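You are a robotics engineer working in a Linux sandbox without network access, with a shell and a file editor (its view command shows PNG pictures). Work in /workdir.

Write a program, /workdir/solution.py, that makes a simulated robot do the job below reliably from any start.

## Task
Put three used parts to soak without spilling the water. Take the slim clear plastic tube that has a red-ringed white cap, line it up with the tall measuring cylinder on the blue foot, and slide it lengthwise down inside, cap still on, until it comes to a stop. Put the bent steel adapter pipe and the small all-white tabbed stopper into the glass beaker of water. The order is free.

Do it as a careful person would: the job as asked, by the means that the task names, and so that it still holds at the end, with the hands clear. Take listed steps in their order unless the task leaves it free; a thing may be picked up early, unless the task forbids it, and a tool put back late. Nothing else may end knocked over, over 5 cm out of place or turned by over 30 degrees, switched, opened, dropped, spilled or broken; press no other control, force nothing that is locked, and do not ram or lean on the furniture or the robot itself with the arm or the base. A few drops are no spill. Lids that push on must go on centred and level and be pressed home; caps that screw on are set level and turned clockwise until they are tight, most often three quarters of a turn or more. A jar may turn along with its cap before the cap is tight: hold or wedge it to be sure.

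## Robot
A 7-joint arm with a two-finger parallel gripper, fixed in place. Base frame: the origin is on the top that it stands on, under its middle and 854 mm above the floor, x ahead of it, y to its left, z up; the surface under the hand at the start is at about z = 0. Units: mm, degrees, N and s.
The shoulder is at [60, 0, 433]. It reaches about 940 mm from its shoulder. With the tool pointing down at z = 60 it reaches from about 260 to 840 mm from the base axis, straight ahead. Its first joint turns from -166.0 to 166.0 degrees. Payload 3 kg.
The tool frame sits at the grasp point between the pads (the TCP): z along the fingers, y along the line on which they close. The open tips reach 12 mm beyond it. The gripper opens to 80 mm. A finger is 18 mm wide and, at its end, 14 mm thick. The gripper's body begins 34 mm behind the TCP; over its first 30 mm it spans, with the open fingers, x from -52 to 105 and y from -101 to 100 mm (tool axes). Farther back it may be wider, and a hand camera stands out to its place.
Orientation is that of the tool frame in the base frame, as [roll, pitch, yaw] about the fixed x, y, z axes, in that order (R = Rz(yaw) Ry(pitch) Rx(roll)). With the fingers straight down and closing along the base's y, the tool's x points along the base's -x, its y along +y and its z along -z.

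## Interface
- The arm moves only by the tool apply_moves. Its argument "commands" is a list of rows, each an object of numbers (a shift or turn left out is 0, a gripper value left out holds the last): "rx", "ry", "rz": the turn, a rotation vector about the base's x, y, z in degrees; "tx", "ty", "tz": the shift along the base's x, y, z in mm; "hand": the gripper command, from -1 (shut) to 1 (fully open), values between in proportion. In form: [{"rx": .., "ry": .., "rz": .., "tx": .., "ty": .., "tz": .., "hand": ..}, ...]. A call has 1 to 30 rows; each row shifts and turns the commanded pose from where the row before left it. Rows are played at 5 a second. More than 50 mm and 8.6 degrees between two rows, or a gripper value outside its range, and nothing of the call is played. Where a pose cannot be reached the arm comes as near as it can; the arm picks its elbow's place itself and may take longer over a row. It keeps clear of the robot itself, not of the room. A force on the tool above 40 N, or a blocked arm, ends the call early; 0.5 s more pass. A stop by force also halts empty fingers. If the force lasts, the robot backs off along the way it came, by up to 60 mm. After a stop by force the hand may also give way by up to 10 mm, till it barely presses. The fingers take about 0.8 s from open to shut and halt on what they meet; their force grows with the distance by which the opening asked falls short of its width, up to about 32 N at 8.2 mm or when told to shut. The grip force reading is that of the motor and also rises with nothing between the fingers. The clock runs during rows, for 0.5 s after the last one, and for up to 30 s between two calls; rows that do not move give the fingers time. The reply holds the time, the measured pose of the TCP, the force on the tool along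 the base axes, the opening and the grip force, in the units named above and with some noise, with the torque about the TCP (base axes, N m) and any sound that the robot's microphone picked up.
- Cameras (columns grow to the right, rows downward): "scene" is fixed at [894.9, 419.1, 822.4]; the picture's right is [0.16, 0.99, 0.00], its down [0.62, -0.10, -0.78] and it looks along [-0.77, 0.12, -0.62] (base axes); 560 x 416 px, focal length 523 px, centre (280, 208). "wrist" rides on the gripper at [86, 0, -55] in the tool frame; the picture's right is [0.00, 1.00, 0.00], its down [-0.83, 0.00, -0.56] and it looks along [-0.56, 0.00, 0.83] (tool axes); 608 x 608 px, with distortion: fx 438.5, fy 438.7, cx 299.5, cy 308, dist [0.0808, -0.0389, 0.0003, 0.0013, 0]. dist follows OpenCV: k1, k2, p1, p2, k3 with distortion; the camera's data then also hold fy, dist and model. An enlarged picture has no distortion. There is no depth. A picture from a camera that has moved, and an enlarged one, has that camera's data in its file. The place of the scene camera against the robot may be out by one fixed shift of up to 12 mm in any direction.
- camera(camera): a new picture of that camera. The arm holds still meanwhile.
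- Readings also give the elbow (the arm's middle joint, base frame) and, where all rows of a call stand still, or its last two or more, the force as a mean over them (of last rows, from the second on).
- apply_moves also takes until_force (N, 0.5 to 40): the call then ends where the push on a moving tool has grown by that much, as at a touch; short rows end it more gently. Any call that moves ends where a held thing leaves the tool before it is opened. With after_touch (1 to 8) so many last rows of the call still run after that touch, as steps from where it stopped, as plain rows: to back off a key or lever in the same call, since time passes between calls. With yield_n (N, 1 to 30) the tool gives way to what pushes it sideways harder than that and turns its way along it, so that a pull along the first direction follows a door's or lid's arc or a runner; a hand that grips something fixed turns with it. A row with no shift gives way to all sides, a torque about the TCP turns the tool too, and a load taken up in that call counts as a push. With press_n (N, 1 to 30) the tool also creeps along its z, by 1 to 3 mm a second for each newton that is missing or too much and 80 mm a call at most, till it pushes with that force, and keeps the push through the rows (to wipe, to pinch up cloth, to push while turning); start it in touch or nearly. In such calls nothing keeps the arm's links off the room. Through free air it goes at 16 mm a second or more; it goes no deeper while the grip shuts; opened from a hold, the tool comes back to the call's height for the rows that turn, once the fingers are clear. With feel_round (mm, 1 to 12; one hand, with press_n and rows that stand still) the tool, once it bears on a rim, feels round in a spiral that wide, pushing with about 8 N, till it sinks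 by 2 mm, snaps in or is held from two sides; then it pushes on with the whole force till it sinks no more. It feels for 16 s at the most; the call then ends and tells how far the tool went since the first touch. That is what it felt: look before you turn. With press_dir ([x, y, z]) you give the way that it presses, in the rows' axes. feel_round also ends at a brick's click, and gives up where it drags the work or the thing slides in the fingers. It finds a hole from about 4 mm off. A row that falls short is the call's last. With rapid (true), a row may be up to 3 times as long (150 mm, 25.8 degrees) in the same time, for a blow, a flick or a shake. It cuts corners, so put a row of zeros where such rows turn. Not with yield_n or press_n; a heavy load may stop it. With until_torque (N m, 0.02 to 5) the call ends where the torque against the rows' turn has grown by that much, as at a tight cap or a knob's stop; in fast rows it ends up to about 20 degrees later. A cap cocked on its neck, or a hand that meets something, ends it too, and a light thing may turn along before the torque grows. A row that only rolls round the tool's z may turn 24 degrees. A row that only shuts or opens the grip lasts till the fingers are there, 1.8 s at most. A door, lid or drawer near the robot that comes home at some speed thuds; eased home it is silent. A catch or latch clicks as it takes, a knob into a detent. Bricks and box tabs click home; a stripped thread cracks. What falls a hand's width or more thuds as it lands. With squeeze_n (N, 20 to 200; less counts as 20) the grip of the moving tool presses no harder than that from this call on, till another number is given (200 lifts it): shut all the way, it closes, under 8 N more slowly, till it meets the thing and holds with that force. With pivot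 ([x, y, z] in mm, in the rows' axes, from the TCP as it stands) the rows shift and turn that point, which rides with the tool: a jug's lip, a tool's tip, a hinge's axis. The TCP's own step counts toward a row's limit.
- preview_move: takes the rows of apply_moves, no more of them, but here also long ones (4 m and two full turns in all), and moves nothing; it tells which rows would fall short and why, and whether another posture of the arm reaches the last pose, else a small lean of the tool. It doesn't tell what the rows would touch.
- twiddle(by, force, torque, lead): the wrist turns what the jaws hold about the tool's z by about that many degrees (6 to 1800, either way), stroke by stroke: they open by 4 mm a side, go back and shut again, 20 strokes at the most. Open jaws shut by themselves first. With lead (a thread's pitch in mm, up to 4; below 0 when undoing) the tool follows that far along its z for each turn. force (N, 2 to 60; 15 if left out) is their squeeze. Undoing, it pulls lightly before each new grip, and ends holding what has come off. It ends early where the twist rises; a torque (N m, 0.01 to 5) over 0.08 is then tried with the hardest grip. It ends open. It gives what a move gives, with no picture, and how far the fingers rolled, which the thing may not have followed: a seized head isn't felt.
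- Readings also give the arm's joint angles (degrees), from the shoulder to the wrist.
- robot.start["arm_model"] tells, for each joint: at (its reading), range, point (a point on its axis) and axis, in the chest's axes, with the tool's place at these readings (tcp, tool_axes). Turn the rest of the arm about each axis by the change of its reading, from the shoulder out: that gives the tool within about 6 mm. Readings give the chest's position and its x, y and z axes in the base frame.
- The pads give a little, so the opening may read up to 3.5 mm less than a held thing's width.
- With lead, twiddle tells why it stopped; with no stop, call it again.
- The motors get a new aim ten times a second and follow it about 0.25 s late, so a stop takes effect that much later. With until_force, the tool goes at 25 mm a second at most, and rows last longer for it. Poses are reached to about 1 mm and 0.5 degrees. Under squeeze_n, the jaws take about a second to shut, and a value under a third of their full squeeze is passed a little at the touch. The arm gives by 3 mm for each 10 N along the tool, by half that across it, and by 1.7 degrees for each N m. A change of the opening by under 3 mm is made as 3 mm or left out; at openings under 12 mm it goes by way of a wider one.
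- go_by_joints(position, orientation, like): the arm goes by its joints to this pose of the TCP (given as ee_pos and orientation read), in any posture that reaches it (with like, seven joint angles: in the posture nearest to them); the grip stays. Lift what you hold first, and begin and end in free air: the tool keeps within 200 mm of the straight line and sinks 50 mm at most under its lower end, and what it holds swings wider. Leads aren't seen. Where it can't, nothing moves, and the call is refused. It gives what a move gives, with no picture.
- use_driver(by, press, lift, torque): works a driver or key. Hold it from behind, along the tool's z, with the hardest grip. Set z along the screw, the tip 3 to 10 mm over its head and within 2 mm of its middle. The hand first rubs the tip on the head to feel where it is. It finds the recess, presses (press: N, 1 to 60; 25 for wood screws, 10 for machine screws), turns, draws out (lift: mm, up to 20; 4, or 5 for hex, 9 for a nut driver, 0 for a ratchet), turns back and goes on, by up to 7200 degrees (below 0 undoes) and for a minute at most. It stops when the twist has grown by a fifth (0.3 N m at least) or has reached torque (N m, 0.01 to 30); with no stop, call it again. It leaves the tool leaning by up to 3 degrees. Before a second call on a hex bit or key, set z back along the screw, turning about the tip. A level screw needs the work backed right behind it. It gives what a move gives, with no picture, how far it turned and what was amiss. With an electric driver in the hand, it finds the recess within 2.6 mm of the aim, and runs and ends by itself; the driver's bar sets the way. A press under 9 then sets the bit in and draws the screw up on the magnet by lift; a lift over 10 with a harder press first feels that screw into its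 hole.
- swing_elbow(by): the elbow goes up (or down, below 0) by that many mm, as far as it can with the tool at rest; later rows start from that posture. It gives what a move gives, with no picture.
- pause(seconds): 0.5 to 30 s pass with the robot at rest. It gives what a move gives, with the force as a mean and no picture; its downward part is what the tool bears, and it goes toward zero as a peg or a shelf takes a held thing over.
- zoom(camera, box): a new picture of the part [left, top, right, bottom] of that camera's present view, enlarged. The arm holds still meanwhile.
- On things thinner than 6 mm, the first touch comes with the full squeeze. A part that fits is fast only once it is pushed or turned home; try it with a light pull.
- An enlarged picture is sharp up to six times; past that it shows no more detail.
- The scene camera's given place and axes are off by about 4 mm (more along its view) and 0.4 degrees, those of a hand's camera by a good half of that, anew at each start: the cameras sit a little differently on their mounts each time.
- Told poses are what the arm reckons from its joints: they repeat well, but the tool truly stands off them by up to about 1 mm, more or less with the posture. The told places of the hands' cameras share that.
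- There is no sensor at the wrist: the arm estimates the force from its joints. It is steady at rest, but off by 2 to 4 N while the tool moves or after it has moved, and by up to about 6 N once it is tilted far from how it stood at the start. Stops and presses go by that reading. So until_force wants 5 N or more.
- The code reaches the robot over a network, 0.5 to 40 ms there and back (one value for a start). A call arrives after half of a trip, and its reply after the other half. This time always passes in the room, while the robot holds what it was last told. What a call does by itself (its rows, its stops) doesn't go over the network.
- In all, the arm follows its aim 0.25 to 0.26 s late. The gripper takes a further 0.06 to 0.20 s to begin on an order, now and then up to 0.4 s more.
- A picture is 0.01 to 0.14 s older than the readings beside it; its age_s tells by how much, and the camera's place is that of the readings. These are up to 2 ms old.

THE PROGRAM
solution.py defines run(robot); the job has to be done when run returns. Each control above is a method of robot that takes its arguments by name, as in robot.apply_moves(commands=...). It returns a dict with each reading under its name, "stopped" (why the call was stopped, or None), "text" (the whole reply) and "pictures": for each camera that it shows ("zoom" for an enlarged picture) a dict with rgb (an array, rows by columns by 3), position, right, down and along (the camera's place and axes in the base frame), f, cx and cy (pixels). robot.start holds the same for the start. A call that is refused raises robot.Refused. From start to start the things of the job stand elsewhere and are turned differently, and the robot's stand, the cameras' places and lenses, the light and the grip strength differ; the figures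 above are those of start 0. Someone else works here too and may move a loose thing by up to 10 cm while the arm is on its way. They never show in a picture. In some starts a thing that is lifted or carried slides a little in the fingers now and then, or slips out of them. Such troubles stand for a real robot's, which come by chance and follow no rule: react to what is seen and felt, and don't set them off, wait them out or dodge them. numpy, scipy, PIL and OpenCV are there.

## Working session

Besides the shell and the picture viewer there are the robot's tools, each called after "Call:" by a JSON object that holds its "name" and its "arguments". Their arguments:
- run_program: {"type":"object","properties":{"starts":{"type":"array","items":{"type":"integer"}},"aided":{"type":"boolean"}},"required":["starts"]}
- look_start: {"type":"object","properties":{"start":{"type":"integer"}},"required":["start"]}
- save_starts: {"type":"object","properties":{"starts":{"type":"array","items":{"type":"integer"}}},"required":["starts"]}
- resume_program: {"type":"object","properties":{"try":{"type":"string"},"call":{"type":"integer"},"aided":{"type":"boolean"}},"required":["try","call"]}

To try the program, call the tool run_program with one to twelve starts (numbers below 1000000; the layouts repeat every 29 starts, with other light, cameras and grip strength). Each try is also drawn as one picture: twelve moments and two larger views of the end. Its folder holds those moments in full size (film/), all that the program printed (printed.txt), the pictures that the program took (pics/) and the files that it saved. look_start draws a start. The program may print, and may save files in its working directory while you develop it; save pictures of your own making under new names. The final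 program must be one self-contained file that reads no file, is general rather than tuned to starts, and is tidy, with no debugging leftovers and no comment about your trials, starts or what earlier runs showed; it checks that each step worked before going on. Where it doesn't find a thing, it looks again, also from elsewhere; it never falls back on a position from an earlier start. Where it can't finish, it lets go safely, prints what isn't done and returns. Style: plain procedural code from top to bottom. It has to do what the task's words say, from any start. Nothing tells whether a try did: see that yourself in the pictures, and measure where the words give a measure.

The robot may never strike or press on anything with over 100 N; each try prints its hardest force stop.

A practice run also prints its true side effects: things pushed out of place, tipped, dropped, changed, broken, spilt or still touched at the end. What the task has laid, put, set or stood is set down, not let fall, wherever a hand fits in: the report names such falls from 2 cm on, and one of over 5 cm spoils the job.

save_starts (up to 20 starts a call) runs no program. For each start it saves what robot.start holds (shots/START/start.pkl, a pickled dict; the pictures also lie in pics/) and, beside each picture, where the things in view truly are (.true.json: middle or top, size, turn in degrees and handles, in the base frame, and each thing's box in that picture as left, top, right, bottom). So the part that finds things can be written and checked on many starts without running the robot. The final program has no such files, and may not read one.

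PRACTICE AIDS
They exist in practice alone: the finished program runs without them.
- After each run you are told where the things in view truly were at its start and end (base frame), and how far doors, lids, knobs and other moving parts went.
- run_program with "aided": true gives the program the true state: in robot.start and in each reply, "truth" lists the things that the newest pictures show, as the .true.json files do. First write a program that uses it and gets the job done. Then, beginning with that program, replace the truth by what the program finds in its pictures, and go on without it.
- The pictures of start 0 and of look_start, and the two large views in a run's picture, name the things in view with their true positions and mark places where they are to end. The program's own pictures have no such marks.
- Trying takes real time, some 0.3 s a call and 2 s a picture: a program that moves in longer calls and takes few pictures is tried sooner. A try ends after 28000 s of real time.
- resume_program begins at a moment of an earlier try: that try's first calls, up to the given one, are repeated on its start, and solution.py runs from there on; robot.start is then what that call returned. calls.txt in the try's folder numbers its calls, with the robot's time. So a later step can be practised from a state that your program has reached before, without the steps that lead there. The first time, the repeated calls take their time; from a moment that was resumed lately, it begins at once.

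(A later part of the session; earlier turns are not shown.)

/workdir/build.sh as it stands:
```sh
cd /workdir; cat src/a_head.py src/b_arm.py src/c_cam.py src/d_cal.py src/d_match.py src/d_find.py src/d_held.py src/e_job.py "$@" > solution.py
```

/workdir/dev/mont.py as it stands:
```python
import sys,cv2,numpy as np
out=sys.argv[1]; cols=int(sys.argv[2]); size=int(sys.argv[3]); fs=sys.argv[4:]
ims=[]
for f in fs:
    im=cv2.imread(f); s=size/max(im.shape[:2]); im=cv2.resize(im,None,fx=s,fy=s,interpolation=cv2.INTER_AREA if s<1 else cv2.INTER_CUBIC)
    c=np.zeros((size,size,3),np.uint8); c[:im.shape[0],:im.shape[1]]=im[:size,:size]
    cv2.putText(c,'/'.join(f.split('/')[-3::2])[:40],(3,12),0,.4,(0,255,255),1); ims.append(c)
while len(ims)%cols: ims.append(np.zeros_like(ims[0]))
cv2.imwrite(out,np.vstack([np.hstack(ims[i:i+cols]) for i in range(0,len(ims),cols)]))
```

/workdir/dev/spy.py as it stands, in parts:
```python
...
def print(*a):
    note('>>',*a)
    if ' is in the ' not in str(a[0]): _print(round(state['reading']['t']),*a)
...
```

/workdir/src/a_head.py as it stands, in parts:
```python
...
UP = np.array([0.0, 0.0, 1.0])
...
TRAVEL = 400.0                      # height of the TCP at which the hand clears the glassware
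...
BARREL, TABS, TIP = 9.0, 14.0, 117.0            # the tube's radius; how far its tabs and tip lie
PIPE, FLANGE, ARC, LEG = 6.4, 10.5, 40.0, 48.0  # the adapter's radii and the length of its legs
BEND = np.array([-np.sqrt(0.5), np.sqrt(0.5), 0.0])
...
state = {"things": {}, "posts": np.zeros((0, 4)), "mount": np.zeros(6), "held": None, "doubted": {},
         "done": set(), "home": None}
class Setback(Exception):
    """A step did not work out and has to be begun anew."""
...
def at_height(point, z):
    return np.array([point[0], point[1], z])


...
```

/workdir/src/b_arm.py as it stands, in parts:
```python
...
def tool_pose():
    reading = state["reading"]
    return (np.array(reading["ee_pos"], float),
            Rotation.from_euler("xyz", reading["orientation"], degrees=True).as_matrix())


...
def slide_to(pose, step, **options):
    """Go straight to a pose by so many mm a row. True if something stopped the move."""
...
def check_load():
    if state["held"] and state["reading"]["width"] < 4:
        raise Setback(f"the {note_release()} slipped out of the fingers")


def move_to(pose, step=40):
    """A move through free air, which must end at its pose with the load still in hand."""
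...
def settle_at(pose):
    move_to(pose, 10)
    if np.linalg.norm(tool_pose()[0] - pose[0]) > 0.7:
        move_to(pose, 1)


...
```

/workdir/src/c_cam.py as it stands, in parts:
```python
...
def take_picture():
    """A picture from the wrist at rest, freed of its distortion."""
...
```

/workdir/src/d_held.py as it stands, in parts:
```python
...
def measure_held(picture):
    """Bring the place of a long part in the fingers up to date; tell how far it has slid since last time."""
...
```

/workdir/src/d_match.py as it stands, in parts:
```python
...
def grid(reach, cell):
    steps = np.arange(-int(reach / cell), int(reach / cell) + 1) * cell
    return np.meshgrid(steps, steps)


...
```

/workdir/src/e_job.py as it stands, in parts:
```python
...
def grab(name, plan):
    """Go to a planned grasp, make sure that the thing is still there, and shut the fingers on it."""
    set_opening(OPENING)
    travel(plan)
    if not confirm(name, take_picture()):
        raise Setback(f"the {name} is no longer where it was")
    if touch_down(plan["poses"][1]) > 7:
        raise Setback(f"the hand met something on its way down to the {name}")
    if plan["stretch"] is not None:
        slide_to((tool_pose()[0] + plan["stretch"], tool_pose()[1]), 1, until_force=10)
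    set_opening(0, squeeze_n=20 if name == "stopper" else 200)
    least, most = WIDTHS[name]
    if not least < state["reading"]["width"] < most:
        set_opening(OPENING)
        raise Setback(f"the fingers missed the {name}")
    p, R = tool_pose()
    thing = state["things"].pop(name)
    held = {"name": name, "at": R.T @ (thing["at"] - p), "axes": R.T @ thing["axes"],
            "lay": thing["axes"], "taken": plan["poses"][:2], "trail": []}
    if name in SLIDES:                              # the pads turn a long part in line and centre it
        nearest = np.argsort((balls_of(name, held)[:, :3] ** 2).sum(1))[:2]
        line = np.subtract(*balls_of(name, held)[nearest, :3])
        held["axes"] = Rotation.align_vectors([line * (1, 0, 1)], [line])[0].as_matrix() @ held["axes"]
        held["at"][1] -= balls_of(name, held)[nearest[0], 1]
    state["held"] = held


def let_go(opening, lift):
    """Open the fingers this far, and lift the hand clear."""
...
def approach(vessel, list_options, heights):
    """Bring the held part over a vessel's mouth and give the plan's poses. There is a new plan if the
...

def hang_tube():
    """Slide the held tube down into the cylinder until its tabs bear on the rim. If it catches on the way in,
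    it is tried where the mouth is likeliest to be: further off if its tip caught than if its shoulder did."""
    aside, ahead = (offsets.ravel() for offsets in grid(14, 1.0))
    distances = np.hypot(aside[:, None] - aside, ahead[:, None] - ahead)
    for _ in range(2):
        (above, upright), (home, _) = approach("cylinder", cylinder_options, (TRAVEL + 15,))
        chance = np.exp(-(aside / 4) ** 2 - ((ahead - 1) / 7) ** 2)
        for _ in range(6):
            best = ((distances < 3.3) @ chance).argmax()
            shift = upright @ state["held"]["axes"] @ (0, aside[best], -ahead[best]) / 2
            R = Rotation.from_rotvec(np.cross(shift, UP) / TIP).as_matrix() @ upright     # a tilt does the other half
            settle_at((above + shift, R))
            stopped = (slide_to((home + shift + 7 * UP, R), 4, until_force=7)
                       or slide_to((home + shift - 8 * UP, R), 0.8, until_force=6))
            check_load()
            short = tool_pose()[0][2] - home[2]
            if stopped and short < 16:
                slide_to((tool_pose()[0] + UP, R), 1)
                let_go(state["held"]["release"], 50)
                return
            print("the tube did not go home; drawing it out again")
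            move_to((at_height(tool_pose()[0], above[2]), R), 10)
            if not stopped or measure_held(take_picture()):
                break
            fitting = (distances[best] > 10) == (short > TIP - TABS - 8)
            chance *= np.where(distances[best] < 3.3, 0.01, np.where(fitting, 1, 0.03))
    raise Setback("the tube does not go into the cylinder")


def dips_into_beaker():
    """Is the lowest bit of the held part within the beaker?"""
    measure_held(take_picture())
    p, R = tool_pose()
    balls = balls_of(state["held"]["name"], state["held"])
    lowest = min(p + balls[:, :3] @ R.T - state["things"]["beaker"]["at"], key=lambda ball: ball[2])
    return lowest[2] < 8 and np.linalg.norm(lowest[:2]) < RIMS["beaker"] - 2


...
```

Call:
{"name": "run_program", "arguments": {"starts": [204,205,206,207,208,209,210,211,212,213,214,215]}}

```text
start 204: the program ran to its end; ended at 279 s after 204 calls; force stops 0; side effects: none; picture: runs/047_start204/film.png
truly, at the start (base frame, mm): plastic reservoir tube middle [331.0, 461.0, 9.0], turned -135.0 degrees; measuring cylinder middle [293.0, 780.0, 121.0], turned -40.0 degrees; white tabbed stopper middle [191.0, 443.0, 6.0], turned 18.0 degrees; lab beaker middle [156.0, 706.0, 44.0], turned 73.0 degrees; bent steel adapter middle [33.0, 324.0, 5.0], turned -135.0 degrees; front carton flap middle [556.0, 420.0, 314.0], turned to 104.0 degrees (shut 0.0, open 180.0); back carton flap middle [603.0, 372.0, 314.0], turned to 104.0 degrees (shut 0.0, open 180.0); tall carton middle [580.0, 396.0, 150.0], turned -135.0 degrees
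truly, at the end (base frame, mm): plastic reservoir tube middle [294.0, 780.0, 196.0], turned -120.0 degrees; measuring cylinder middle [293.0, 780.0, 121.0], turned -40.0 degrees; white tabbed stopper middle [150.0, 691.0, 33.0], turned 85.0 degrees; lab beaker middle [156.0, 706.0, 44.0], turned 73.0 degrees; bent steel adapter middle [157.0, 707.0, 42.0], turned -57.0 degrees; red-ringed cap middle [294.0, 780.0, 255.0], turned -120.0 degrees
truly, parts that move: front carton flap turns from 0 (shut) to 180 (open) degrees: 104 at the start, 104 to 104 on the way, 104 at the end; back carton flap turns from 0 (shut) to 180 (open) degrees: 104 at the start, 104 to 104 on the way, 104 at the end; valve knob turns from 0 (shut) to 180 (open) degrees: -0 at the start, -0 to -0 on the way, -0 at the end
the stopper is in the beaker
the adapter is in the beaker
the tube did not go home; drawing it out again
the tube is in the cylinder

start 205: the program ran to its end; ended at 262 s after 201 calls; force stops 0; side effects: none; picture: runs/047_start205/film.png
truly, at the start (base frame, mm): plastic reservoir tube middle [331.0, 532.0, 9.0], turned -135.0 degrees; measuring cylinder middle [370.0, 688.0, 121.0], turned -56.0 degrees; white tabbed stopper middle [208.0, 721.0, 6.0], turned -150.0 degrees; lab beaker middle [27.0, 678.0, 44.0], turned 113.0 degrees; bent steel adapter middle [33.0, 394.0, 5.0], turned -135.0 degrees
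truly, at the end (base frame, mm): plastic reservoir tube middle [370.0, 686.0, 196.0], turned -104.0 degrees; measuring cylinder middle [370.0, 688.0, 121.0], turned -57.0 degrees; white tabbed stopper middle [9.0, 679.0, 33.0], turned 177.0 degrees; lab beaker middle [27.0, 678.0, 44.0], turned 113.0 degrees; bent steel adapter middle [30.0, 681.0, 42.0], turned -45.0 degrees; red-ringed cap middle [370.0, 686.0, 255.0], turned -104.0 degrees; front carton flap middle [556.0, 490.0, 314.0], turned to 104.0 degrees (shut 0.0, open 180.0); tall carton middle [580.0, 467.0, 150.0], turned -135.0 degrees
truly, parts that move: front carton flap turns from 0 (shut) to 180 (open) degrees: 104 at the start, 104 to 104 on the way, 104 at the end; back carton flap turns from 0 (shut) to 180 (open) degrees: 104 at the start, 104 to 104 on the way, 104 at the end; valve knob turns from 0 (shut) to 180 (open) degrees: -0 at the start, -0 to -0 on the way, -0 at the end
the stopper is in the beaker
the adapter is in the beaker
the tube is in the cylinder

start 206: the program ran to its end; ended at 288 s after 214 calls; force stops 0; side effects: none; picture: runs/047_start206/film.png
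truly, at the start (base frame, mm): plastic reservoir tube middle [366.0, 497.0, 9.0], turned -135.0 degrees; measuring cylinder middle [279.0, 838.0, 121.0], turned 180.0 degrees; white tabbed stopper middle [257.0, 458.0, 6.0], turned 32.0 degrees; lab beaker middle [228.0, 707.0, 44.0], turned 42.0 degrees; bent steel adapter middle [68.0, 359.0, 5.0], turned -135.0 degrees; front carton flap middle [591.0, 455.0, 314.0], turned to 104.0 degrees (shut 0.0, open 180.0); back carton flap middle [639.0, 408.0, 314.0], turned to 104.0 degrees (shut 0.0, open 180.0)
truly, at the end (base frame, mm): plastic reservoir tube middle [277.0, 838.0, 196.0], turned -134.0 degrees; measuring cylinder middle [279.0, 838.0, 121.0], turned 180.0 degrees; white tabbed stopper middle [216.0, 713.0, 33.0], turned 133.0 degrees; lab beaker middle [228.0, 708.0, 44.0], turned 42.0 degrees; bent steel adapter middle [229.0, 708.0, 42.0], turned -104.0 degrees; red-ringed cap middle [277.0, 838.0, 255.0], turned -134.0 degrees
truly, parts that move: front carton flap turns from 0 (shut) to 180 (open) degrees: 104 at the start, 104 to 104 on the way, 104 at the end; back carton flap turns from 0 (shut) to 180 (open) degrees: 104 at the start, 104 to 104 on the way, 104 at the end; valve knob turns from 0 (shut) to 180 (open) degrees: -0 at the start, -0 to -0 on the way, -0 at the end
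the stopper is in the beaker
the adapter is in the beaker
the tube has slid by 43 mm in the fingers
the tube is in the cylinder

start 207: the program ran to its end; ended at 281 s after 219 calls; force stops 0; side effects: none; picture: runs/047_start207/film.png
truly, at the start (base frame, mm): plastic reservoir tube middle [560.0, 92.0, 9.0], turned 180.0 degrees; measuring cylinder middle [663.0, 220.0, 121.0], turned 67.0 degrees; white tabbed stopper middle [368.0, 341.0, 6.0], turned 22.0 degrees; lab beaker middle [263.0, 400.0, 44.0], turned 33.0 degrees; bent steel adapter middle [252.0, 205.0, 5.0], turned 180.0 degrees; front carton flap middle [690.0, -97.0, 314.0], turned to 104.0 degrees (shut 0.0, open 180.0); back carton flap middle [690.0, -163.0, 314.0], turned to 104.0 degrees (shut 0.0, open 180.0)
truly, at the end (base frame, mm): plastic reservoir tube middle [662.0, 219.0, 196.0], turned 180.0 degrees; measuring cylinder middle [663.0, 220.0, 121.0], turned 67.0 degrees; white tabbed stopper middle [262.0, 382.0, 33.0], turned -127.0 degrees; lab beaker middle [263.0, 400.0, 44.0], turned 32.0 degrees; bent steel adapter middle [264.0, 403.0, 42.0], turned 32.0 degrees; red-ringed cap middle [662.0, 219.0, 255.0], turned 180.0 degrees
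truly, parts that move: front carton flap turns from 0 (shut) to 180 (open) degrees: 104 at the start, 104 to 104 on the way, 104 at the end; back carton flap turns from 0 (shut) to 180 (open) degrees: 104 at the start, 104 to 104 on the way, 104 at the end; valve knob turns from 0 (shut) to 180 (open) degrees: -0 at the start, -0 to -0 on the way, -0 at the end
the stopper is no longer where it was
the stopper is in the beaker
the adapter is in the beaker
the tube is in the cylinder

start 208: the program ran to its end; ended at 340 s after 242 calls; force stops 0; side effects: none; picture: runs/047_start208/film.png
truly, at the start (base frame, mm): plastic reservoir tube middle [560.0, 142.0, 9.0], turned 180.0 degrees; measuring cylinder middle [466.0, 214.0, 121.0], turned -95.0 degrees; white tabbed stopper middle [651.0, 455.0, 6.0], turned 73.0 degrees; lab beaker middle [275.0, 414.0, 44.0], turned 23.0 degrees; bent steel adapter middle [252.0, 255.0, 5.0], turned 180.0 degrees
truly, at the end (base frame, mm): plastic reservoir tube middle [466.0, 215.0, 196.0], turned -90.0 degrees; measuring cylinder middle [466.0, 214.0, 121.0], turned -95.0 degrees; white tabbed stopper middle [254.0, 409.0, 32.0], turned 18.0 degrees; lab beaker middle [275.0, 414.0, 44.0], turned 23.0 degrees; bent steel adapter middle [277.0, 415.0, 42.0], turned -6.0 degrees; red-ringed cap middle [466.0, 215.0, 255.0], turned -90.0 degrees; front carton flap middle [690.0, -47.0, 314.0], turned to 104.0 degrees (shut 0.0, open 180.0); small zip bag middle [399.0, 59.0, 6.0]
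truly, parts that move: front carton flap turns from 0 (shut) to 180 (open) degrees: 104 at the start, 104 to 104 on the way, 104 at the end; back carton flap turns from 0 (shut) to 180 (open) degrees: 104 at the start, 104 to 104 on the way, 104 at the end; valve knob turns from 0 (shut) to 180 (open) degrees: -0 at the start, -0 to -0 on the way, -0 at the end
the stopper is in the beaker
the adapter is in the beaker
moving the tube to where it can be taken properly
the tube did not go home; drawing it out again
the tube did not go home; drawing it out again
the tube did not go home; drawing it out again
the tube is in the cylinder

start 209: the program ran to its end; ended at 379 s after 271 calls; force stops 0; side effects: none; picture: runs/047_start209/film.png
truly, at the start (base frame, mm): plastic reservoir tube middle [366.0, 497.0, 9.0], turned -135.0 degrees; measuring cylinder middle [252.0, 596.0, 121.0], turned 42.0 degrees; white tabbed stopper middle [345.0, 791.0, 6.0], turned 64.0 degrees; lab beaker middle [113.0, 511.0, 44.0], turned 164.0 degrees; bent steel adapter middle [68.0, 359.0, 5.0], turned -135.0 degrees
truly, at the end (base frame, mm): plastic reservoir tube middle [255.0, 597.0, 196.0], turned -105.0 degrees; measuring cylinder middle [254.0, 596.0, 121.0], turned 41.0 degrees; white tabbed stopper middle [119.0, 494.0, 33.0], turned 177.0 degrees; lab beaker middle [113.0, 511.0, 44.0], turned 163.0 degrees; bent steel adapter middle [114.0, 508.0, 45.0], turned -131.0 degrees; red-ringed cap middle [255.0, 597.0, 255.0], turned -105.0 degrees; front carton flap middle [591.0, 455.0, 314.0], turned to 104.0 degrees (shut 0.0, open 180.0)
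truly, parts that move: front carton flap turns from 0 (shut) to 180 (open) degrees: 104 at the start, 104 to 104 on the way, 104 at the end; back carton flap turns from 0 (shut) to 180 (open) degrees: 104 at the start, 104 to 104 on the way, 104 at the end; valve knob turns from 0 (shut) to 180 (open) degrees: -0 at the start, -0 to -0 on the way, -0 at the end
standing the cylinder aside to get at the stopper
the stopper is in the beaker
the adapter has slid by 13 mm in the fingers
the adapter is in the beaker
the tube is in the cylinder

start 210: the program ran to its end; ended at 273 s after 199 calls; force stops 0; side effects: none; picture: runs/047_start210/film.png
truly, at the start (base frame, mm): plastic reservoir tube middle [331.0, 532.0, 9.0], turned -135.0 degrees; measuring cylinder middle [176.0, 605.0, 121.0], turned 56.0 degrees; white tabbed stopper middle [377.0, 655.0, 6.0], turned -166.0 degrees; lab beaker middle [36.0, 693.0, 44.0], turned 39.0 degrees; bent steel adapter middle [33.0, 394.0, 5.0], turned -135.0 degrees
truly, at the end (base frame, mm): plastic reservoir tube middle [176.0, 605.0, 196.0], turned -105.0 degrees; measuring cylinder middle [176.0, 605.0, 121.0], turned 56.0 degrees; white tabbed stopper middle [38.0, 715.0, 33.0], turned 131.0 degrees; lab beaker middle [36.0, 693.0, 44.0], turned 39.0 degrees; bent steel adapter middle [36.0, 694.0, 42.0], turned -147.0 degrees; red-ringed cap middle [176.0, 605.0, 255.0], turned -105.0 degrees; front carton flap middle [556.0, 490.0, 314.0], turned to 104.0 degrees (shut 0.0, open 180.0)
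truly, parts that move: front carton flap turns from 0 (shut) to 180 (open) degrees: 104 at the start, 104 to 104 on the way, 104 at the end; back carton flap turns from 0 (shut) to 180 (open) degrees: 104 at the start, 104 to 104 on the way, 104 at the end; valve knob turns from 0 (shut) to 180 (open) degrees: -0 at the start, -0 to -0 on the way, -0 at the end
the stopper is in the beaker
the adapter is in the beaker
the tube is in the cylinder

start 211: the program ran to its end; ended at 323 s after 228 calls; force stops 0; side effects: none; picture: runs/047_start211/film.png
truly, at the start (base frame, mm): plastic reservoir tube middle [610.0, 92.0, 9.0], turned 180.0 degrees; measuring cylinder middle [496.0, 279.0, 121.0], turned -40.0 degrees; white tabbed stopper middle [416.0, 357.0, 6.0], turned -73.0 degrees; lab beaker middle [333.0, 416.0, 44.0], turned 72.0 degrees; bent steel adapter middle [302.0, 205.0, 5.0], turned 180.0 degrees
truly, at the end (base frame, mm): plastic reservoir tube middle [497.0, 279.0, 196.0], turned -75.0 degrees; measuring cylinder middle [496.0, 279.0, 121.0], turned -40.0 degrees; lab beaker middle [333.0, 416.0, 44.0], turned 72.0 degrees; bent steel adapter middle [330.0, 419.0, 42.0], turned -144.0 degrees; red-ringed cap middle [497.0, 279.0, 255.0], turned -75.0 degrees
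truly, parts that move: front carton flap turns from 0 (shut) to 180 (open) degrees: 104 at the start, 104 to 104 on the way, 104 at the end; back carton flap turns from 0 (shut) to 180 (open) degrees: 104 at the start, 104 to 104 on the way, 104 at the end; valve knob turns from 0 (shut) to 180 (open) degrees: -0 at the start, -0 to -0 on the way, -0 at the end
the stopper is in the beaker
the adapter is in the beaker
moving the tube to where it can be taken properly
the tube is in the cylinder

start 212: the program ran to its end; ended at 270 s after 197 calls; force stops 0; side effects: none; picture: runs/047_start212/film.png
truly, at the start (base frame, mm): plastic reservoir tube middle [366.0, 497.0, 9.0], turned -135.0 degrees; measuring cylinder middle [257.0, 655.0, 121.0], turned -10.0 degrees; white tabbed stopper middle [18.0, 589.0, 6.0], turned -179.0 degrees; lab beaker middle [78.0, 646.0, 44.0], turned -2.0 degrees; bent steel adapter middle [68.0, 359.0, 5.0], turned -135.0 degrees; front carton flap middle [592.0, 455.0, 314.0], turned to 104.0 degrees (shut 0.0, open 180.0); back carton flap middle [639.0, 408.0, 314.0], turned to 104.0 degrees (shut 0.0, open 180.0)
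truly, at the end (base frame, mm): plastic reservoir tube middle [257.0, 656.0, 196.0], turned -105.0 degrees; measuring cylinder middle [257.0, 656.0, 121.0], turned -10.0 degrees; white tabbed stopper middle [89.0, 664.0, 30.0], turned -78.0 degrees; lab beaker middle [78.0, 646.0, 44.0], turned -2.0 degrees; bent steel adapter middle [79.0, 646.0, 42.0], turned -148.0 degrees; red-ringed cap middle [257.0, 656.0, 255.0], turned -105.0 degrees; front carton flap middle [592.0, 455.0, 314.0], turned to 104.0 degrees (shut 0.0, open 180.0)
truly, parts that move: front carton flap turns from 0 (shut) to 180 (open) degrees: 104 at the start, 104 to 104 on the way, 104 at the end; back carton flap turns from 0 (shut) to 180 (open) degrees: 104 at the start, 104 to 104 on the way, 104 at the end; valve knob turns from 0 (shut) to 180 (open) degrees: -0 at the start, -0 to -0 on the way, -0 at the end
the stopper is in the beaker
the adapter is in the beaker
the tube is in the cylinder

start 213: the program ran to its end; ended at 373 s after 254 calls; force stops 0; side effects: none; picture: runs/047_start213/film.png
truly, at the start (base frame, mm): plastic reservoir tube middle [402.0, 461.0, 9.0], turned -135.0 degrees; measuring cylinder middle [218.0, 443.0, 121.0], turned 73.0 degrees; white tabbed stopper middle [400.0, 738.0, 6.0], turned -57.0 degrees; lab beaker middle [-3.0, 475.0, 44.0], turned -57.0 degrees; bent steel adapter middle [104.0, 324.0, 5.0], turned -135.0 degrees; front carton flap middle [627.0, 420.0, 314.0], turned to 104.0 degrees (shut 0.0, open 180.0); back carton flap middle [674.0, 373.0, 314.0], turned to 104.0 degrees (shut 0.0, open 180.0)
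truly, at the end (base frame, mm): plastic reservoir tube middle [217.0, 441.0, 196.0], turned -1.0 degrees; measuring cylinder middle [218.0, 443.0, 121.0], turned 73.0 degrees; white tabbed stopper middle [-17.0, 460.0, 27.0], turned 27.0 degrees; lab beaker middle [-3.0, 475.0, 44.0], turned -57.0 degrees; bent steel adapter middle [-4.0, 476.0, 42.0], turned 56.0 degrees; red-ringed cap middle [217.0, 441.0, 255.0], turned -1.0 degrees; front carton flap middle [627.0, 420.0, 314.0], turned to 104.0 degrees (shut 0.0, open 180.0)
truly, parts that move: front carton flap turns from 0 (shut) to 180 (open) degrees: 104 at the start, 104 to 104 on the way, 104 at the end; back carton flap turns from 0 (shut) to 180 (open) degrees: 104 at the start, 104 to 104 on the way, 104 at the end; valve knob turns from 0 (shut) to 180 (open) degrees: -0 at the start, -0 to -0 on the way, -0 at the end
the stopper is in the beaker
the adapter is in the beaker
moving the tube to where it can be taken properly
the tube did not go home; drawing it out again
the tube did not go home; drawing it out again
the tube did not go home; drawing it out again
the tube did not go home; drawing it out again
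the tube did not go home; drawing it out again
the tube is in the cylinder

start 214: the program ran to its end; ended at 307 s after 228 calls; force stops 0; side effects: none; picture: runs/047_start214/film.png
truly, at the start (base frame, mm): plastic reservoir tube middle [610.0, 42.0, 9.0], turned 180.0 degrees; measuring cylinder middle [711.0, 150.0, 121.0], turned -138.0 degrees; white tabbed stopper middle [647.0, 263.0, 6.0], turned 97.0 degrees; lab beaker middle [237.0, 268.0, 44.0], turned 156.0 degrees; bent steel adapter middle [302.0, 155.0, 5.0], turned 180.0 degrees
truly, at the end (base frame, mm): plastic reservoir tube middle [710.0, 150.0, 196.0], turned 165.0 degrees; measuring cylinder middle [711.0, 150.0, 121.0], turned -138.0 degrees; lab beaker middle [237.0, 269.0, 44.0], turned 157.0 degrees; bent steel adapter middle [235.0, 269.0, 42.0], turned -62.0 degrees; red-ringed cap middle [710.0, 150.0, 255.0], turned 165.0 degrees; front carton flap middle [740.0, -147.0, 314.0], turned to 104.0 degrees (shut 0.0, open 180.0); back carton flap middle [740.0, -214.0, 314.0], turned to 104.0 degrees (shut 0.0, open 180.0)
truly, parts that move: front carton flap turns from 0 (shut) to 180 (open) degrees: 104 at the start, 104 to 104 on the way, 104 at the end; back carton flap turns from 0 (shut) to 180 (open) degrees: 104 at the start, 104 to 104 on the way, 104 at the end; valve knob turns from 0 (shut) to 180 (open) degrees: -0 at the start, -0 to -0 on the way, -0 at the end
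the stopper is in the beaker
the adapter is in the beaker
moving the tube to where it can be taken properly
the tube is in the cylinder

start 215: the program ran to its end; ended at 303 s after 226 calls; force stops 0; side effects: none; picture: runs/047_start215/film.png
truly, at the start (base frame, mm): plastic reservoir tube middle [402.0, 461.0, 9.0], turned -135.0 degrees; measuring cylinder middle [304.0, 583.0, 121.0], turned -45.0 degrees; white tabbed stopper middle [244.0, 388.0, 6.0], turned 54.0 degrees; lab beaker middle [138.0, 448.0, 44.0], turned -34.0 degrees; bent steel adapter middle [104.0, 324.0, 5.0], turned -135.0 degrees; front carton flap middle [627.0, 420.0, 314.0], turned to 104.0 degrees (shut 0.0, open 180.0); back carton flap middle [674.0, 373.0, 314.0], turned to 104.0 degrees (shut 0.0, open 180.0)
truly, at the end (base frame, mm): plastic reservoir tube middle [302.0, 582.0, 196.0], turned -104.0 degrees; measuring cylinder middle [304.0, 583.0, 121.0], turned -45.0 degrees; white tabbed stopper middle [119.0, 441.0, 26.0], turned -88.0 degrees; lab beaker middle [138.0, 448.0, 44.0], turned -34.0 degrees; bent steel adapter middle [140.0, 448.0, 41.0], turned -8.0 degrees; red-ringed cap middle [302.0, 582.0, 255.0], turned -104.0 degrees; front carton flap middle [627.0, 420.0, 314.0], turned to 104.0 degrees (shut 0.0, open 180.0)
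truly, parts that move: front carton flap turns from 0 (shut) to 180 (open) degrees: 104 at the start, 104 to 104 on the way, 104 at the end; back carton flap turns from 0 (shut) to 180 (open) degrees: 104 at the start, 104 to 104 on the way, 104 at the end; valve knob turns from 0 (shut) to 180 (open) degrees: -0 at the start, -0 to -0 on the way, -0 at the end
the stopper is in the beaker
moving the adapter to where it can be taken properly
the adapter is in the beaker
the tube is in the cylinder
```

```bash
cd /workdir && cp solution.py old/solution_0547.py && for s in 211 214; do ls runs/047_start$s/pics/*zoom.png | tr '\n' ' '; echo; done; python dev/mont.py /tmp/m.png 6 250 $(ls runs/047_start211/pics/*zoom.png | sed -n '3p;6p;10p') $(ls runs/047_start214/pics/*zoom.png | sed -n '3p;6p;10p'); bash build.sh dev/spy.py
```

```text
runs/047_start211/pics/055_zoom.png runs/047_start211/pics/083_zoom.png runs/047_start211/pics/108_zoom.png runs/047_start211/pics/117_zoom.png runs/047_start211/pics/143_zoom.png runs/047_start211/pics/167_zoom.png runs/047_start211/pics/175_zoom.png runs/047_start211/pics/206_zoom.png runs/047_start211/pics/234_zoom.png runs/047_start211/pics/261_zoom.png 
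runs/047_start214/pics/057_zoom.png runs/047_start214/pics/084_zoom.png runs/047_start214/pics/109_zoom.png runs/047_start214/pics/118_zoom.png runs/047_start214/pics/143_zoom.png runs/047_start214/pics/166_zoom.png runs/047_start214/pics/175_zoom.png runs/047_start214/pics/205_zoom.png runs/047_start214/pics/233_zoom.png runs/047_start214/pics/259_zoom.png 
```

View /tmp/m.png

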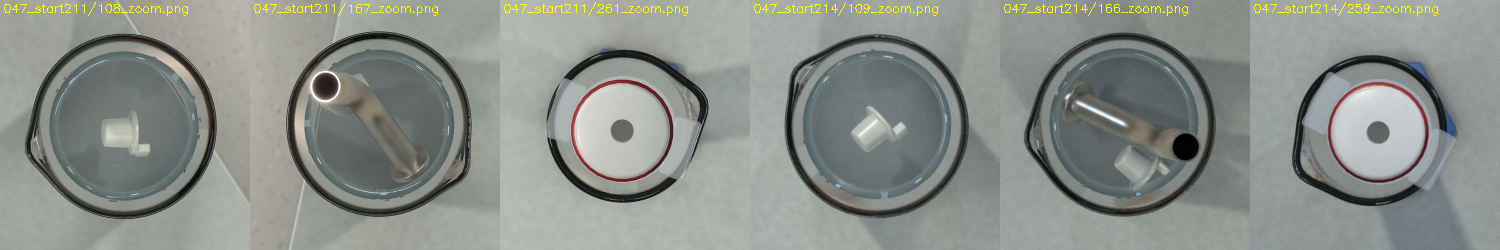

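Call:
{"name": "run_program", "arguments": {"starts": [213,208], "aided": true}}

```text
start 213: the program ran to its end; ended at 335 s after 238 calls; force stops 0; side effects: none; picture: runs/048_start213/film.png
truly, at the start (base frame, mm): plastic reservoir tube middle [402.0, 461.0, 9.0], turned -135.0 degrees; measuring cylinder middle [218.0, 443.0, 121.0], turned 73.0 degrees; white tabbed stopper middle [400.0, 738.0, 6.0], turned -57.0 degrees; lab beaker middle [-3.0, 475.0, 44.0], turned -57.0 degrees; bent steel adapter middle [104.0, 324.0, 5.0], turned -135.0 degrees; front carton flap middle [627.0, 420.0, 314.0], turned to 104.0 degrees (shut 0.0, open 180.0); back carton flap middle [674.0, 373.0, 314.0], turned to 104.0 degrees (shut 0.0, open 180.0)
truly, at the end (base frame, mm): plastic reservoir tube middle [216.0, 442.0, 196.0], turned 1.0 degrees; measuring cylinder middle [218.0, 443.0, 121.0], turned 73.0 degrees; lab beaker middle [-3.0, 475.0, 44.0], turned -57.0 degrees; bent steel adapter middle [0.0, 470.0, 42.0], turned 30.0 degrees; red-ringed cap middle [216.0, 442.0, 255.0], turned 1.0 degrees; front carton flap middle [627.0, 420.0, 314.0], turned to 104.0 degrees (shut 0.0, open 180.0)
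truly, parts that move: front carton flap turns from 0 (shut) to 180 (open) degrees: 104 at the start, 104 to 104 on the way, 104 at the end; back carton flap turns from 0 (shut) to 180 (open) degrees: 104 at the start, 104 to 104 on the way, 104 at the end; valve knob turns from 0 (shut) to 180 (open) degrees: -0 at the start, -0 to -0 on the way, -0 at the end
196 moving the tube to where it can be taken properly
294 the tube did not go home; drawing it out again
303 the tube did not go home; drawing it out again

start 208: the program ran to its end; ended at 301 s after 225 calls; force stops 0; side effects: none; picture: runs/048_start208/film.png
truly, at the start (base frame, mm): plastic reservoir tube middle [560.0, 142.0, 9.0], turned 180.0 degrees; measuring cylinder middle [466.0, 214.0, 121.0], turned -95.0 degrees; white tabbed stopper middle [651.0, 455.0, 6.0], turned 73.0 degrees; lab beaker middle [275.0, 414.0, 44.0], turned 23.0 degrees; bent steel adapter middle [252.0, 255.0, 5.0], turned 180.0 degrees
truly, at the end (base frame, mm): plastic reservoir tube middle [466.0, 213.0, 196.0], turned -73.0 degrees; measuring cylinder middle [466.0, 214.0, 121.0], turned -95.0 degrees; white tabbed stopper middle [262.0, 430.0, 33.0], turned -38.0 degrees; lab beaker middle [275.0, 414.0, 44.0], turned 23.0 degrees; bent steel adapter middle [276.0, 413.0, 41.0], turned 26.0 degrees; red-ringed cap middle [466.0, 214.0, 255.0], turned -73.0 degrees; front carton flap middle [690.0, -47.0, 314.0], turned to 104.0 degrees (shut 0.0, open 180.0); small zip bag middle [399.0, 59.0, 6.0]; tall carton middle [690.0, -80.0, 150.0], turned 180.0 degrees
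truly, parts that move: front carton flap turns from 0 (shut) to 180 (open) degrees: 104 at the start, 104 to 104 on the way, 104 at the end; back carton flap turns from 0 (shut) to 180 (open) degrees: 104 at the start, 104 to 104 on the way, 104 at the end; valve knob turns from 0 (shut) to 180 (open) degrees: -0 at the start, -0 to -0 on the way, -0 at the end
182 moving the tube to where it can be taken properly
```

```bash
cd /workdir && awk '$1>190' runs/048_start213/notes.txt | cut -c1-190; echo; awk '$1>180' runs/048_start208/notes.txt | grep -v "plan " | cut -c1-170; ls runs/047_start213/pics/*png | tail -22 | tr '\n' ' '
```

```text
196 fit tube 1.06 [ 0.5 -1. ] rough 0.8 cam z 449
196 plan none
196 plan 5 cost 42 gap 31 end [330. 579.  12.] z [-0.29  0.3  -0.91] h 400
196 >> moving the tube to where it can be taken properly
213 fit tube 1.40 [ 1.5 -1. ] rough 1.06 cam z 168
220 stop [394.9, 466.5, 14.7] [-0.4, -2.9, 2.3] 43.6 stopped in row 6: the force on the tool changed by as much a
229 stop [330.5, 579.3, 14.2] [1.9, -2.5, 1.0] 17.1 stopped in row 7: the force on the tool changed by as much a
234 plan 1 cost 57 gap 60 end [343. 543. 357.] z [-0.19  0.53 -0.83] h 348
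239 fit tube 0.83 [-1.  -3.7] rough 0.79 cam z 449
239 plan 2 cost 8 gap 41 end [289. 620.  12.] z [ 0.33 -0.37 -0.87] h 400
252 fit tube 0.75 [-2.  -3.2] rough 0.83 cam z 172
261 MOVED tube [337.0, 573.0, 6.0] -137.0 -> [333.0, 570.0, 6.0] -138.0 89 apply_moves tool [288.6, 620.1, 11.8]
264 track tube 0.96 slide 0.5 [array([ 3.2,  0.4, -1.2]), array([ 3.2,  0.9, -1.2])]
264 plan 1 cost 61 gap 28 end [225. 492. 362.] z [ 0.48 -0.39 -0.78] h 266
271 fit cylinder 1.44 [-0.3 -0.7] rough 0.51 cam z 450
271 track tube 0.72 slide 0.6 [array([ 3.5,  0.2, -2.3]), array([ 3.4,  0.4, -2.1])]
271 plan 2 cost 7 gap 60 end [218. 445. 264.] z [-0.22 -0.84 -0.5 ] h 415
280 SLID tube [56.  1. 39.] [55. -1. 40.] z 415.8 w 16.6
286 track tube 0.64 slide 1.9 [array([ 2.4, -0.8, -1.1]), array([ 2.5,  0.9, -1.6])]
294 stop [218.2, 444.0, 355.4] [0.5, 0.9, 1.3] 16.6 stopped in row 10: the force on the tool changed by as much 
294 >> the tube did not go home; drawing it out again
296 track tube 0.6 slide 1.9 [array([ 2.7, -0.8, -1.9]), array([ 2.1,  1. , -2.3])]
303 stop [217.8, 442.2, 354.9] [-0.1, -0.2, 2.3] 16.6 stopped in row 11: the force on the tool changed by as much 
303 >> the tube did not go home; drawing it out again
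306 track tube 0.64 slide 1.9 [array([ 2.5, -1. , -1. ]), array([ 2.3,  0.8, -1.7])]
319 stop [218.5, 446.2, 264.6] [-0.3, 0.1, 1.3] 16.6 stopped in row 12: the force on the tool changed by as much 
326 plan 1 cost 61 gap 60 end [200. 479. 357.] z [ 0.24 -0.51 -0.83] h 378
333 fit cylinder 1.17 [-0.9 -1.3] rough 0.51 cam z 450
333 share tube 0.039 [216.0, 442.0, 196.0]
333 >> the tube is in the cylinder

182 fit tube 1.04 [0.5 0.5] rough 0.76 cam z 450
182 >> moving the tube to where it can be taken properly
199 fit tube 1.04 [ 1.5 -2.5] rough 1.04 cam z 167
206 stop [560.9, 132.1, 15.0] [0.1, -0.5, -0.5] 43.5 stopped in row 7: the force on the tool changed by as much a
214 stop [621.4, 167.1, 16.9] [2.6, -2.2, 1.8] 17.3 stopped in row 5: the force on the tool changed by as much a
223 fit tube 0.65 [ 0.6 -1. ] rough 0.56 cam z 451
237 fit tube 0.57 [0.6 0.5] rough 0.65 cam z 172
249 track tube 0.82 slide 0.4 [array([ 0.3, -1.4,  1.7]), array([ 0.5, -1.2,  1.9])]
256 fit cylinder 1.23 [ 2.9 -0.6] rough 0.36 cam z 450
256 track tube 0.57 slide 2.6 [array([ 0.6, -0.4,  1.5]), array([ 1.4, -0.9,  1.4])]
272 track tube 0.67 slide 2.0 [array([2.4, 0.3, 0.7]), array([0.7, 0. , 1.5])]
285 stop [472.7, 213.4, 264.0] [0.5, -1.1, 1.6] 16.5 stopped in row 12: the force on the tool changed by as much 
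299 fit cylinder 0.89 [1.8 1.4] rough 0.45 cam z 451
299 share tube 0.034 [466.0, 213.0, 196.0]
299 >> the tube is in the cylinder
runs/047_start213/pics/150_wrist.png runs/047_start213/pics/154_wrist.png runs/047_start213/pics/164_wrist.png runs/047_start213/pics/165_zoom.png runs/047_start213/pics/173_wrist.png runs/047_start213/pics/174_zoom.png runs/047_start213/pics/183_wrist.png runs/047_start213/pics/204_wrist.png runs/047_start213/pics/205_zoom.png runs/047_start213/pics/214_wrist.png runs/047_start213/pics/221_wrist.png runs/047_start213/pics/224_wrist.png runs/047_start213/pics/231_wrist.png runs/047_start213/pics/232_zoom.png runs/047_start213/pics/241_wrist.png runs/047_start213/pics/248_wrist.png runs/047_start213/pics/255_wrist.png runs/047_start213/pics/260_wrist.png runs/047_start213/pics/266_wrist.png runs/047_start213/pics/271_wrist.png runs/047_start213/pics/287_wrist.png runs/047_start213/pics/288_zoom.png 
```

```bash
cd /workdir && cat > dev/probe_sim.py <<'E'
import numpy as np
s=np.arange(-14,15.); aside,ahead=(a.ravel() for a in np.meshgrid(s,s))
D=np.hypot(aside[:,None]-aside,ahead[:,None]-ahead)
rng=np.random.default_rng(0); N=3000
E=rng.normal(size=(N,2))*(1.5,2.4); big=rng.random(N)<0.08; E[big]=rng.normal(size=(big.sum(),2))*(2.5,6)
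def run(prior,cover,miss,c,show=False):
    cache={}; counts=[]
    for e in E:
        ch=prior; key=(); n=0
        for n in range(1,14):
            if key not in cache: cache[key]=(cover@ch).argmax()
            b=cache[key]; d=np.hypot(*(e+rng.normal(size=2)*0.5-(aside[b],ahead[b])))
            if d<c: break
            tip=d>9.5; key+=(tip,)
            ch=ch*miss[b]*np.where((D[b]>10)==tip,1,0.03)
        counts.append(n)
    k=np.array(counts)
    if show: print([(int(aside[cache[(False,)*i]]),int(ahead[cache[(False,)*i]])) for i in range(9) if (False,)*i in cache])
    return f'mean {k.mean():.2f} >1 {np.mean(k>1):.3f} >3 {np.mean(k>3):.3f} >6 {np.mean(k>6):.3f} >8 {np.mean(k>8):.4f}'
for c in (2.7,3.2):
    print('clearance',c)
    print(' old',run(np.exp(-(aside/4)**2-((ahead-1)/7)**2),(D<3.3)*1.,np.where(D<3.3,.01,1),c,True))
    for a,b,p,r in ((3,5,3,3.0),(3,5,3,2.7),(4,6,4,2.8),(3,4.5,3,2.8),(4,6.5,5,2.8)):
        en=1/(1+np.exp(2*(D-r)))
        print(' ',a,b,p,r,run((1+(aside/a)**2+(ahead/b)**2)**-p,en,1-en,c,c<3))
E
python dev/probe_sim.py
```

```text
clearance 2.7
[(0, 1), (0, 6), (0, -2), (-5, 2), (3, 1), (-3, -3), (-2, 5), (4, 3), (3, -2)]
 old mean 2.50 >1 0.478 >3 0.172 >6 0.067 >8 0.0333
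[(0, 0), (0, 3), (0, -3), (-4, 0), (3, 0), (0, 5), (-4, 4), (-2, -3), (3, 3)]
  3 5 3 3.0 mean 2.16 >1 0.437 >3 0.150 >6 0.048 >8 0.0167
[(0, 0), (0, 3), (0, -3), (-3, 0), (3, 0), (0, -5), (-2, 3), (-3, -4), (3, -3)]
  3 5 3 2.7 mean 2.16 >1 0.436 >3 0.153 >6 0.051 >8 0.0173
[(0, 0), (0, 3), (0, -3), (-3, 0), (3, 0), (0, 5), (-3, -3), (-4, 4), (3, 3)]
  4 6 4 2.8 mean 2.19 >1 0.441 >3 0.160 >6 0.047 >8 0.0170
[(0, 0), (0, 3), (0, -3), (-3, 0), (3, 0), (0, -5), (4, -4), (3, 3), (-3, -3)]
  3 4.5 3 2.8 mean 2.20 >1 0.439 >3 0.163 >6 0.051 >8 0.0163
[(0, 0), (0, -3), (0, 3), (-3, 0), (3, 0), (0, 5), (0, -3), (-3, 4), (3, 4)]
  4 6.5 5 2.8 mean 2.16 >1 0.435 >3 0.146 >6 0.042 >8 0.0207
clearance 3.2
[(0, 1), (0, 6), (0, -2), (-5, 2), (3, 1), (-3, -3), (-2, 5), (4, 3), (3, -2)]
 old mean 1.88 >1 0.353 >3 0.090 >6 0.020 >8 0.0093
  3 5 3 3.0 mean 1.75 >1 0.329 >3 0.088 >6 0.018 >8 0.0047
  3 5 3 2.7 mean 1.74 >1 0.321 >3 0.088 >6 0.022 >8 0.0057
  4 6 4 2.8 mean 1.73 >1 0.321 >3 0.090 >6 0.015 >8 0.0037
  3 4.5 3 2.8 mean 1.76 >1 0.322 >3 0.089 >6 0.024 >8 0.0060
  4 6.5 5 2.8 mean 1.73 >1 0.324 >3 0.083 >6 0.014 >8 0.0057
```

```bash
cd /workdir && python - <<'E'
s=open('src/e_job.py').read()
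i=s.index('def hang_tube():'); j=s.index('def dips_into_beaker(')
s=s[:i]+'''def hang_tube():
    """Slide the held tube down into the cylinder until its tabs bear on the rim. If it catches on the way in,
    it is tried where the mouth is likeliest to be: further off if its tip caught than if its shoulder did."""
    aside, ahead = (offsets.ravel() for offsets in grid(14, 1.0))
    distances = np.hypot(aside[:, None] - aside, ahead[:, None] - ahead)
    enters = 1 / (1 + np.exp(2 * (distances - PLAY)))
    for _ in range(2):
        (above, upright), (home, _) = approach("cylinder", cylinder_options, (TRAVEL + 15,))
        chance = (1 + (aside / 3) ** 2 + (ahead / 5) ** 2) ** -3
        for _ in range(9):
            best = (enters @ chance).argmax()
            shift = upright @ state["held"]["axes"] @ (0, aside[best], ahead[best]) / 2
            R = Rotation.from_rotvec(np.cross(shift, UP) / TIP).as_matrix() @ upright     # a tilt does the other half
            settle_at((above + shift, R))
            stopped = any(slide_to((home + shift + height * UP, R), step, until_force=7)
                          for height, step in ((80, 2.5), (7, 4), (-8, 0.8)))
            check_load()
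            short = tool_pose()[0][2] - home[2]
            if stopped and short < 16:
                slide_to((tool_pose()[0] + UP, R), 1)
                let_go(state["held"]["release"], 50)
                return
            print("the tube did not go home; drawing it out again")
            move_to((at_height(tool_pose()[0], above[2]), R), 10)
            if not stopped or measure_held(take_picture()):
                break
            fitting = (distances[best] > 10) == (short > TIP - TABS - 8)
            chance *= (1 - enters[best]) * np.where(fitting, 1, 0.03)
    raise Setback("the tube does not go into the cylinder")


'''+s[j:]
open('src/e_job.py','w').write(s)
def sub(f,a,b):
    s=open(f).read(); assert s.count(a)==1,(f,a,s.count(a)); open(f,'w').write(s.replace(a,b))
sub('src/a_head.py','''PIPE, FLANGE, ARC''','''PLAY = 3.0                                      # how far off the cylinder's axis the tube still goes in
PIPE, FLANGE, ARC''')
E
ls runs/047_start207/pics/*png | sed -n 13,22p | tr '\n' ' '; python dev/mont.py /tmp/m.png 6 260 $(ls runs/047_start207/pics/*png | sed -n 13,18p)
```

```text
runs/047_start207/pics/055_wrist.png runs/047_start207/pics/056_zoom.png runs/047_start207/pics/065_wrist.png runs/047_start207/pics/075_wrist.png runs/047_start207/pics/076_zoom.png runs/047_start207/pics/085_wrist.png runs/047_start207/pics/093_wrist.png runs/047_start207/pics/100_wrist.png runs/047_start207/pics/101_zoom.png runs/047_start207/pics/110_wrist.png 
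```

View /tmp/m.png

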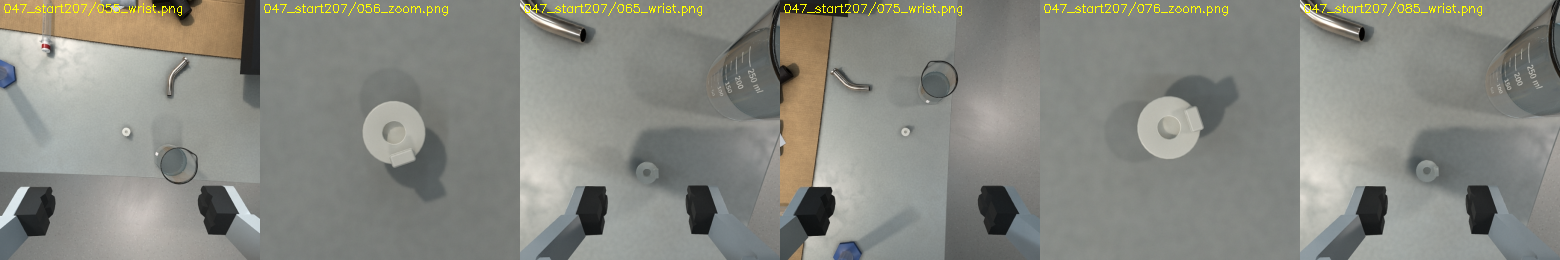

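```bash
cd /workdir && sed -i 's/raise Setback(f"the {name} is no longer where it was")/raise Setback(f"the {name} is not seen where it was; looking again")/' src/e_job.py && bash build.sh && awk 'length>120' solution.py; python -c "import ast;ast.parse(open('solution.py').read())"
```

```text
(no output)
```

Call:
{"name": "run_program", "arguments": {"starts": [216]}}

```text
start 216: the program ran to its end; ended at 258 s after 200 calls; force stops 0; side effects: none; picture: runs/049_start216/film.png
truly, at the start (base frame, mm): plastic reservoir tube middle [610.0, 142.0, 9.0], turned 180.0 degrees; measuring cylinder middle [734.0, 224.0, 121.0], turned 162.0 degrees; white tabbed stopper middle [433.0, 325.0, 6.0], turned 91.0 degrees; lab beaker middle [307.0, 454.0, 44.0], turned -91.0 degrees; bent steel adapter middle [302.0, 255.0, 5.0], turned 180.0 degrees
truly, at the end (base frame, mm): plastic reservoir tube middle [733.0, 224.0, 196.0], turned 180.0 degrees; measuring cylinder middle [734.0, 224.0, 121.0], turned 162.0 degrees; lab beaker middle [307.0, 454.0, 44.0], turned -91.0 degrees; bent steel adapter middle [305.0, 453.0, 42.0], turned 54.0 degrees; red-ringed cap middle [733.0, 224.0, 255.0], turned 180.0 degrees; front carton flap middle [740.0, -47.0, 314.0], turned to 104.0 degrees (shut 0.0, open 180.0); back carton flap middle [740.0, -114.0, 314.0], turned to 104.0 degrees (shut 0.0, open 180.0); tall carton middle [740.0, -80.0, 150.0], turned 180.0 degrees
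truly, parts that move: front carton flap turns from 0 (shut) to 180 (open) degrees: 104 at the start, 104 to 104 on the way, 104 at the end; back carton flap turns from 0 (shut) to 180 (open) degrees: 104 at the start, 104 to 104 on the way, 104 at the end; valve knob turns from 0 (shut) to 180 (open) degrees: -0 at the start, -0 to -0 on the way, -0 at the end
the stopper is in the beaker
the adapter is in the beaker
the tube is in the cylinder
```

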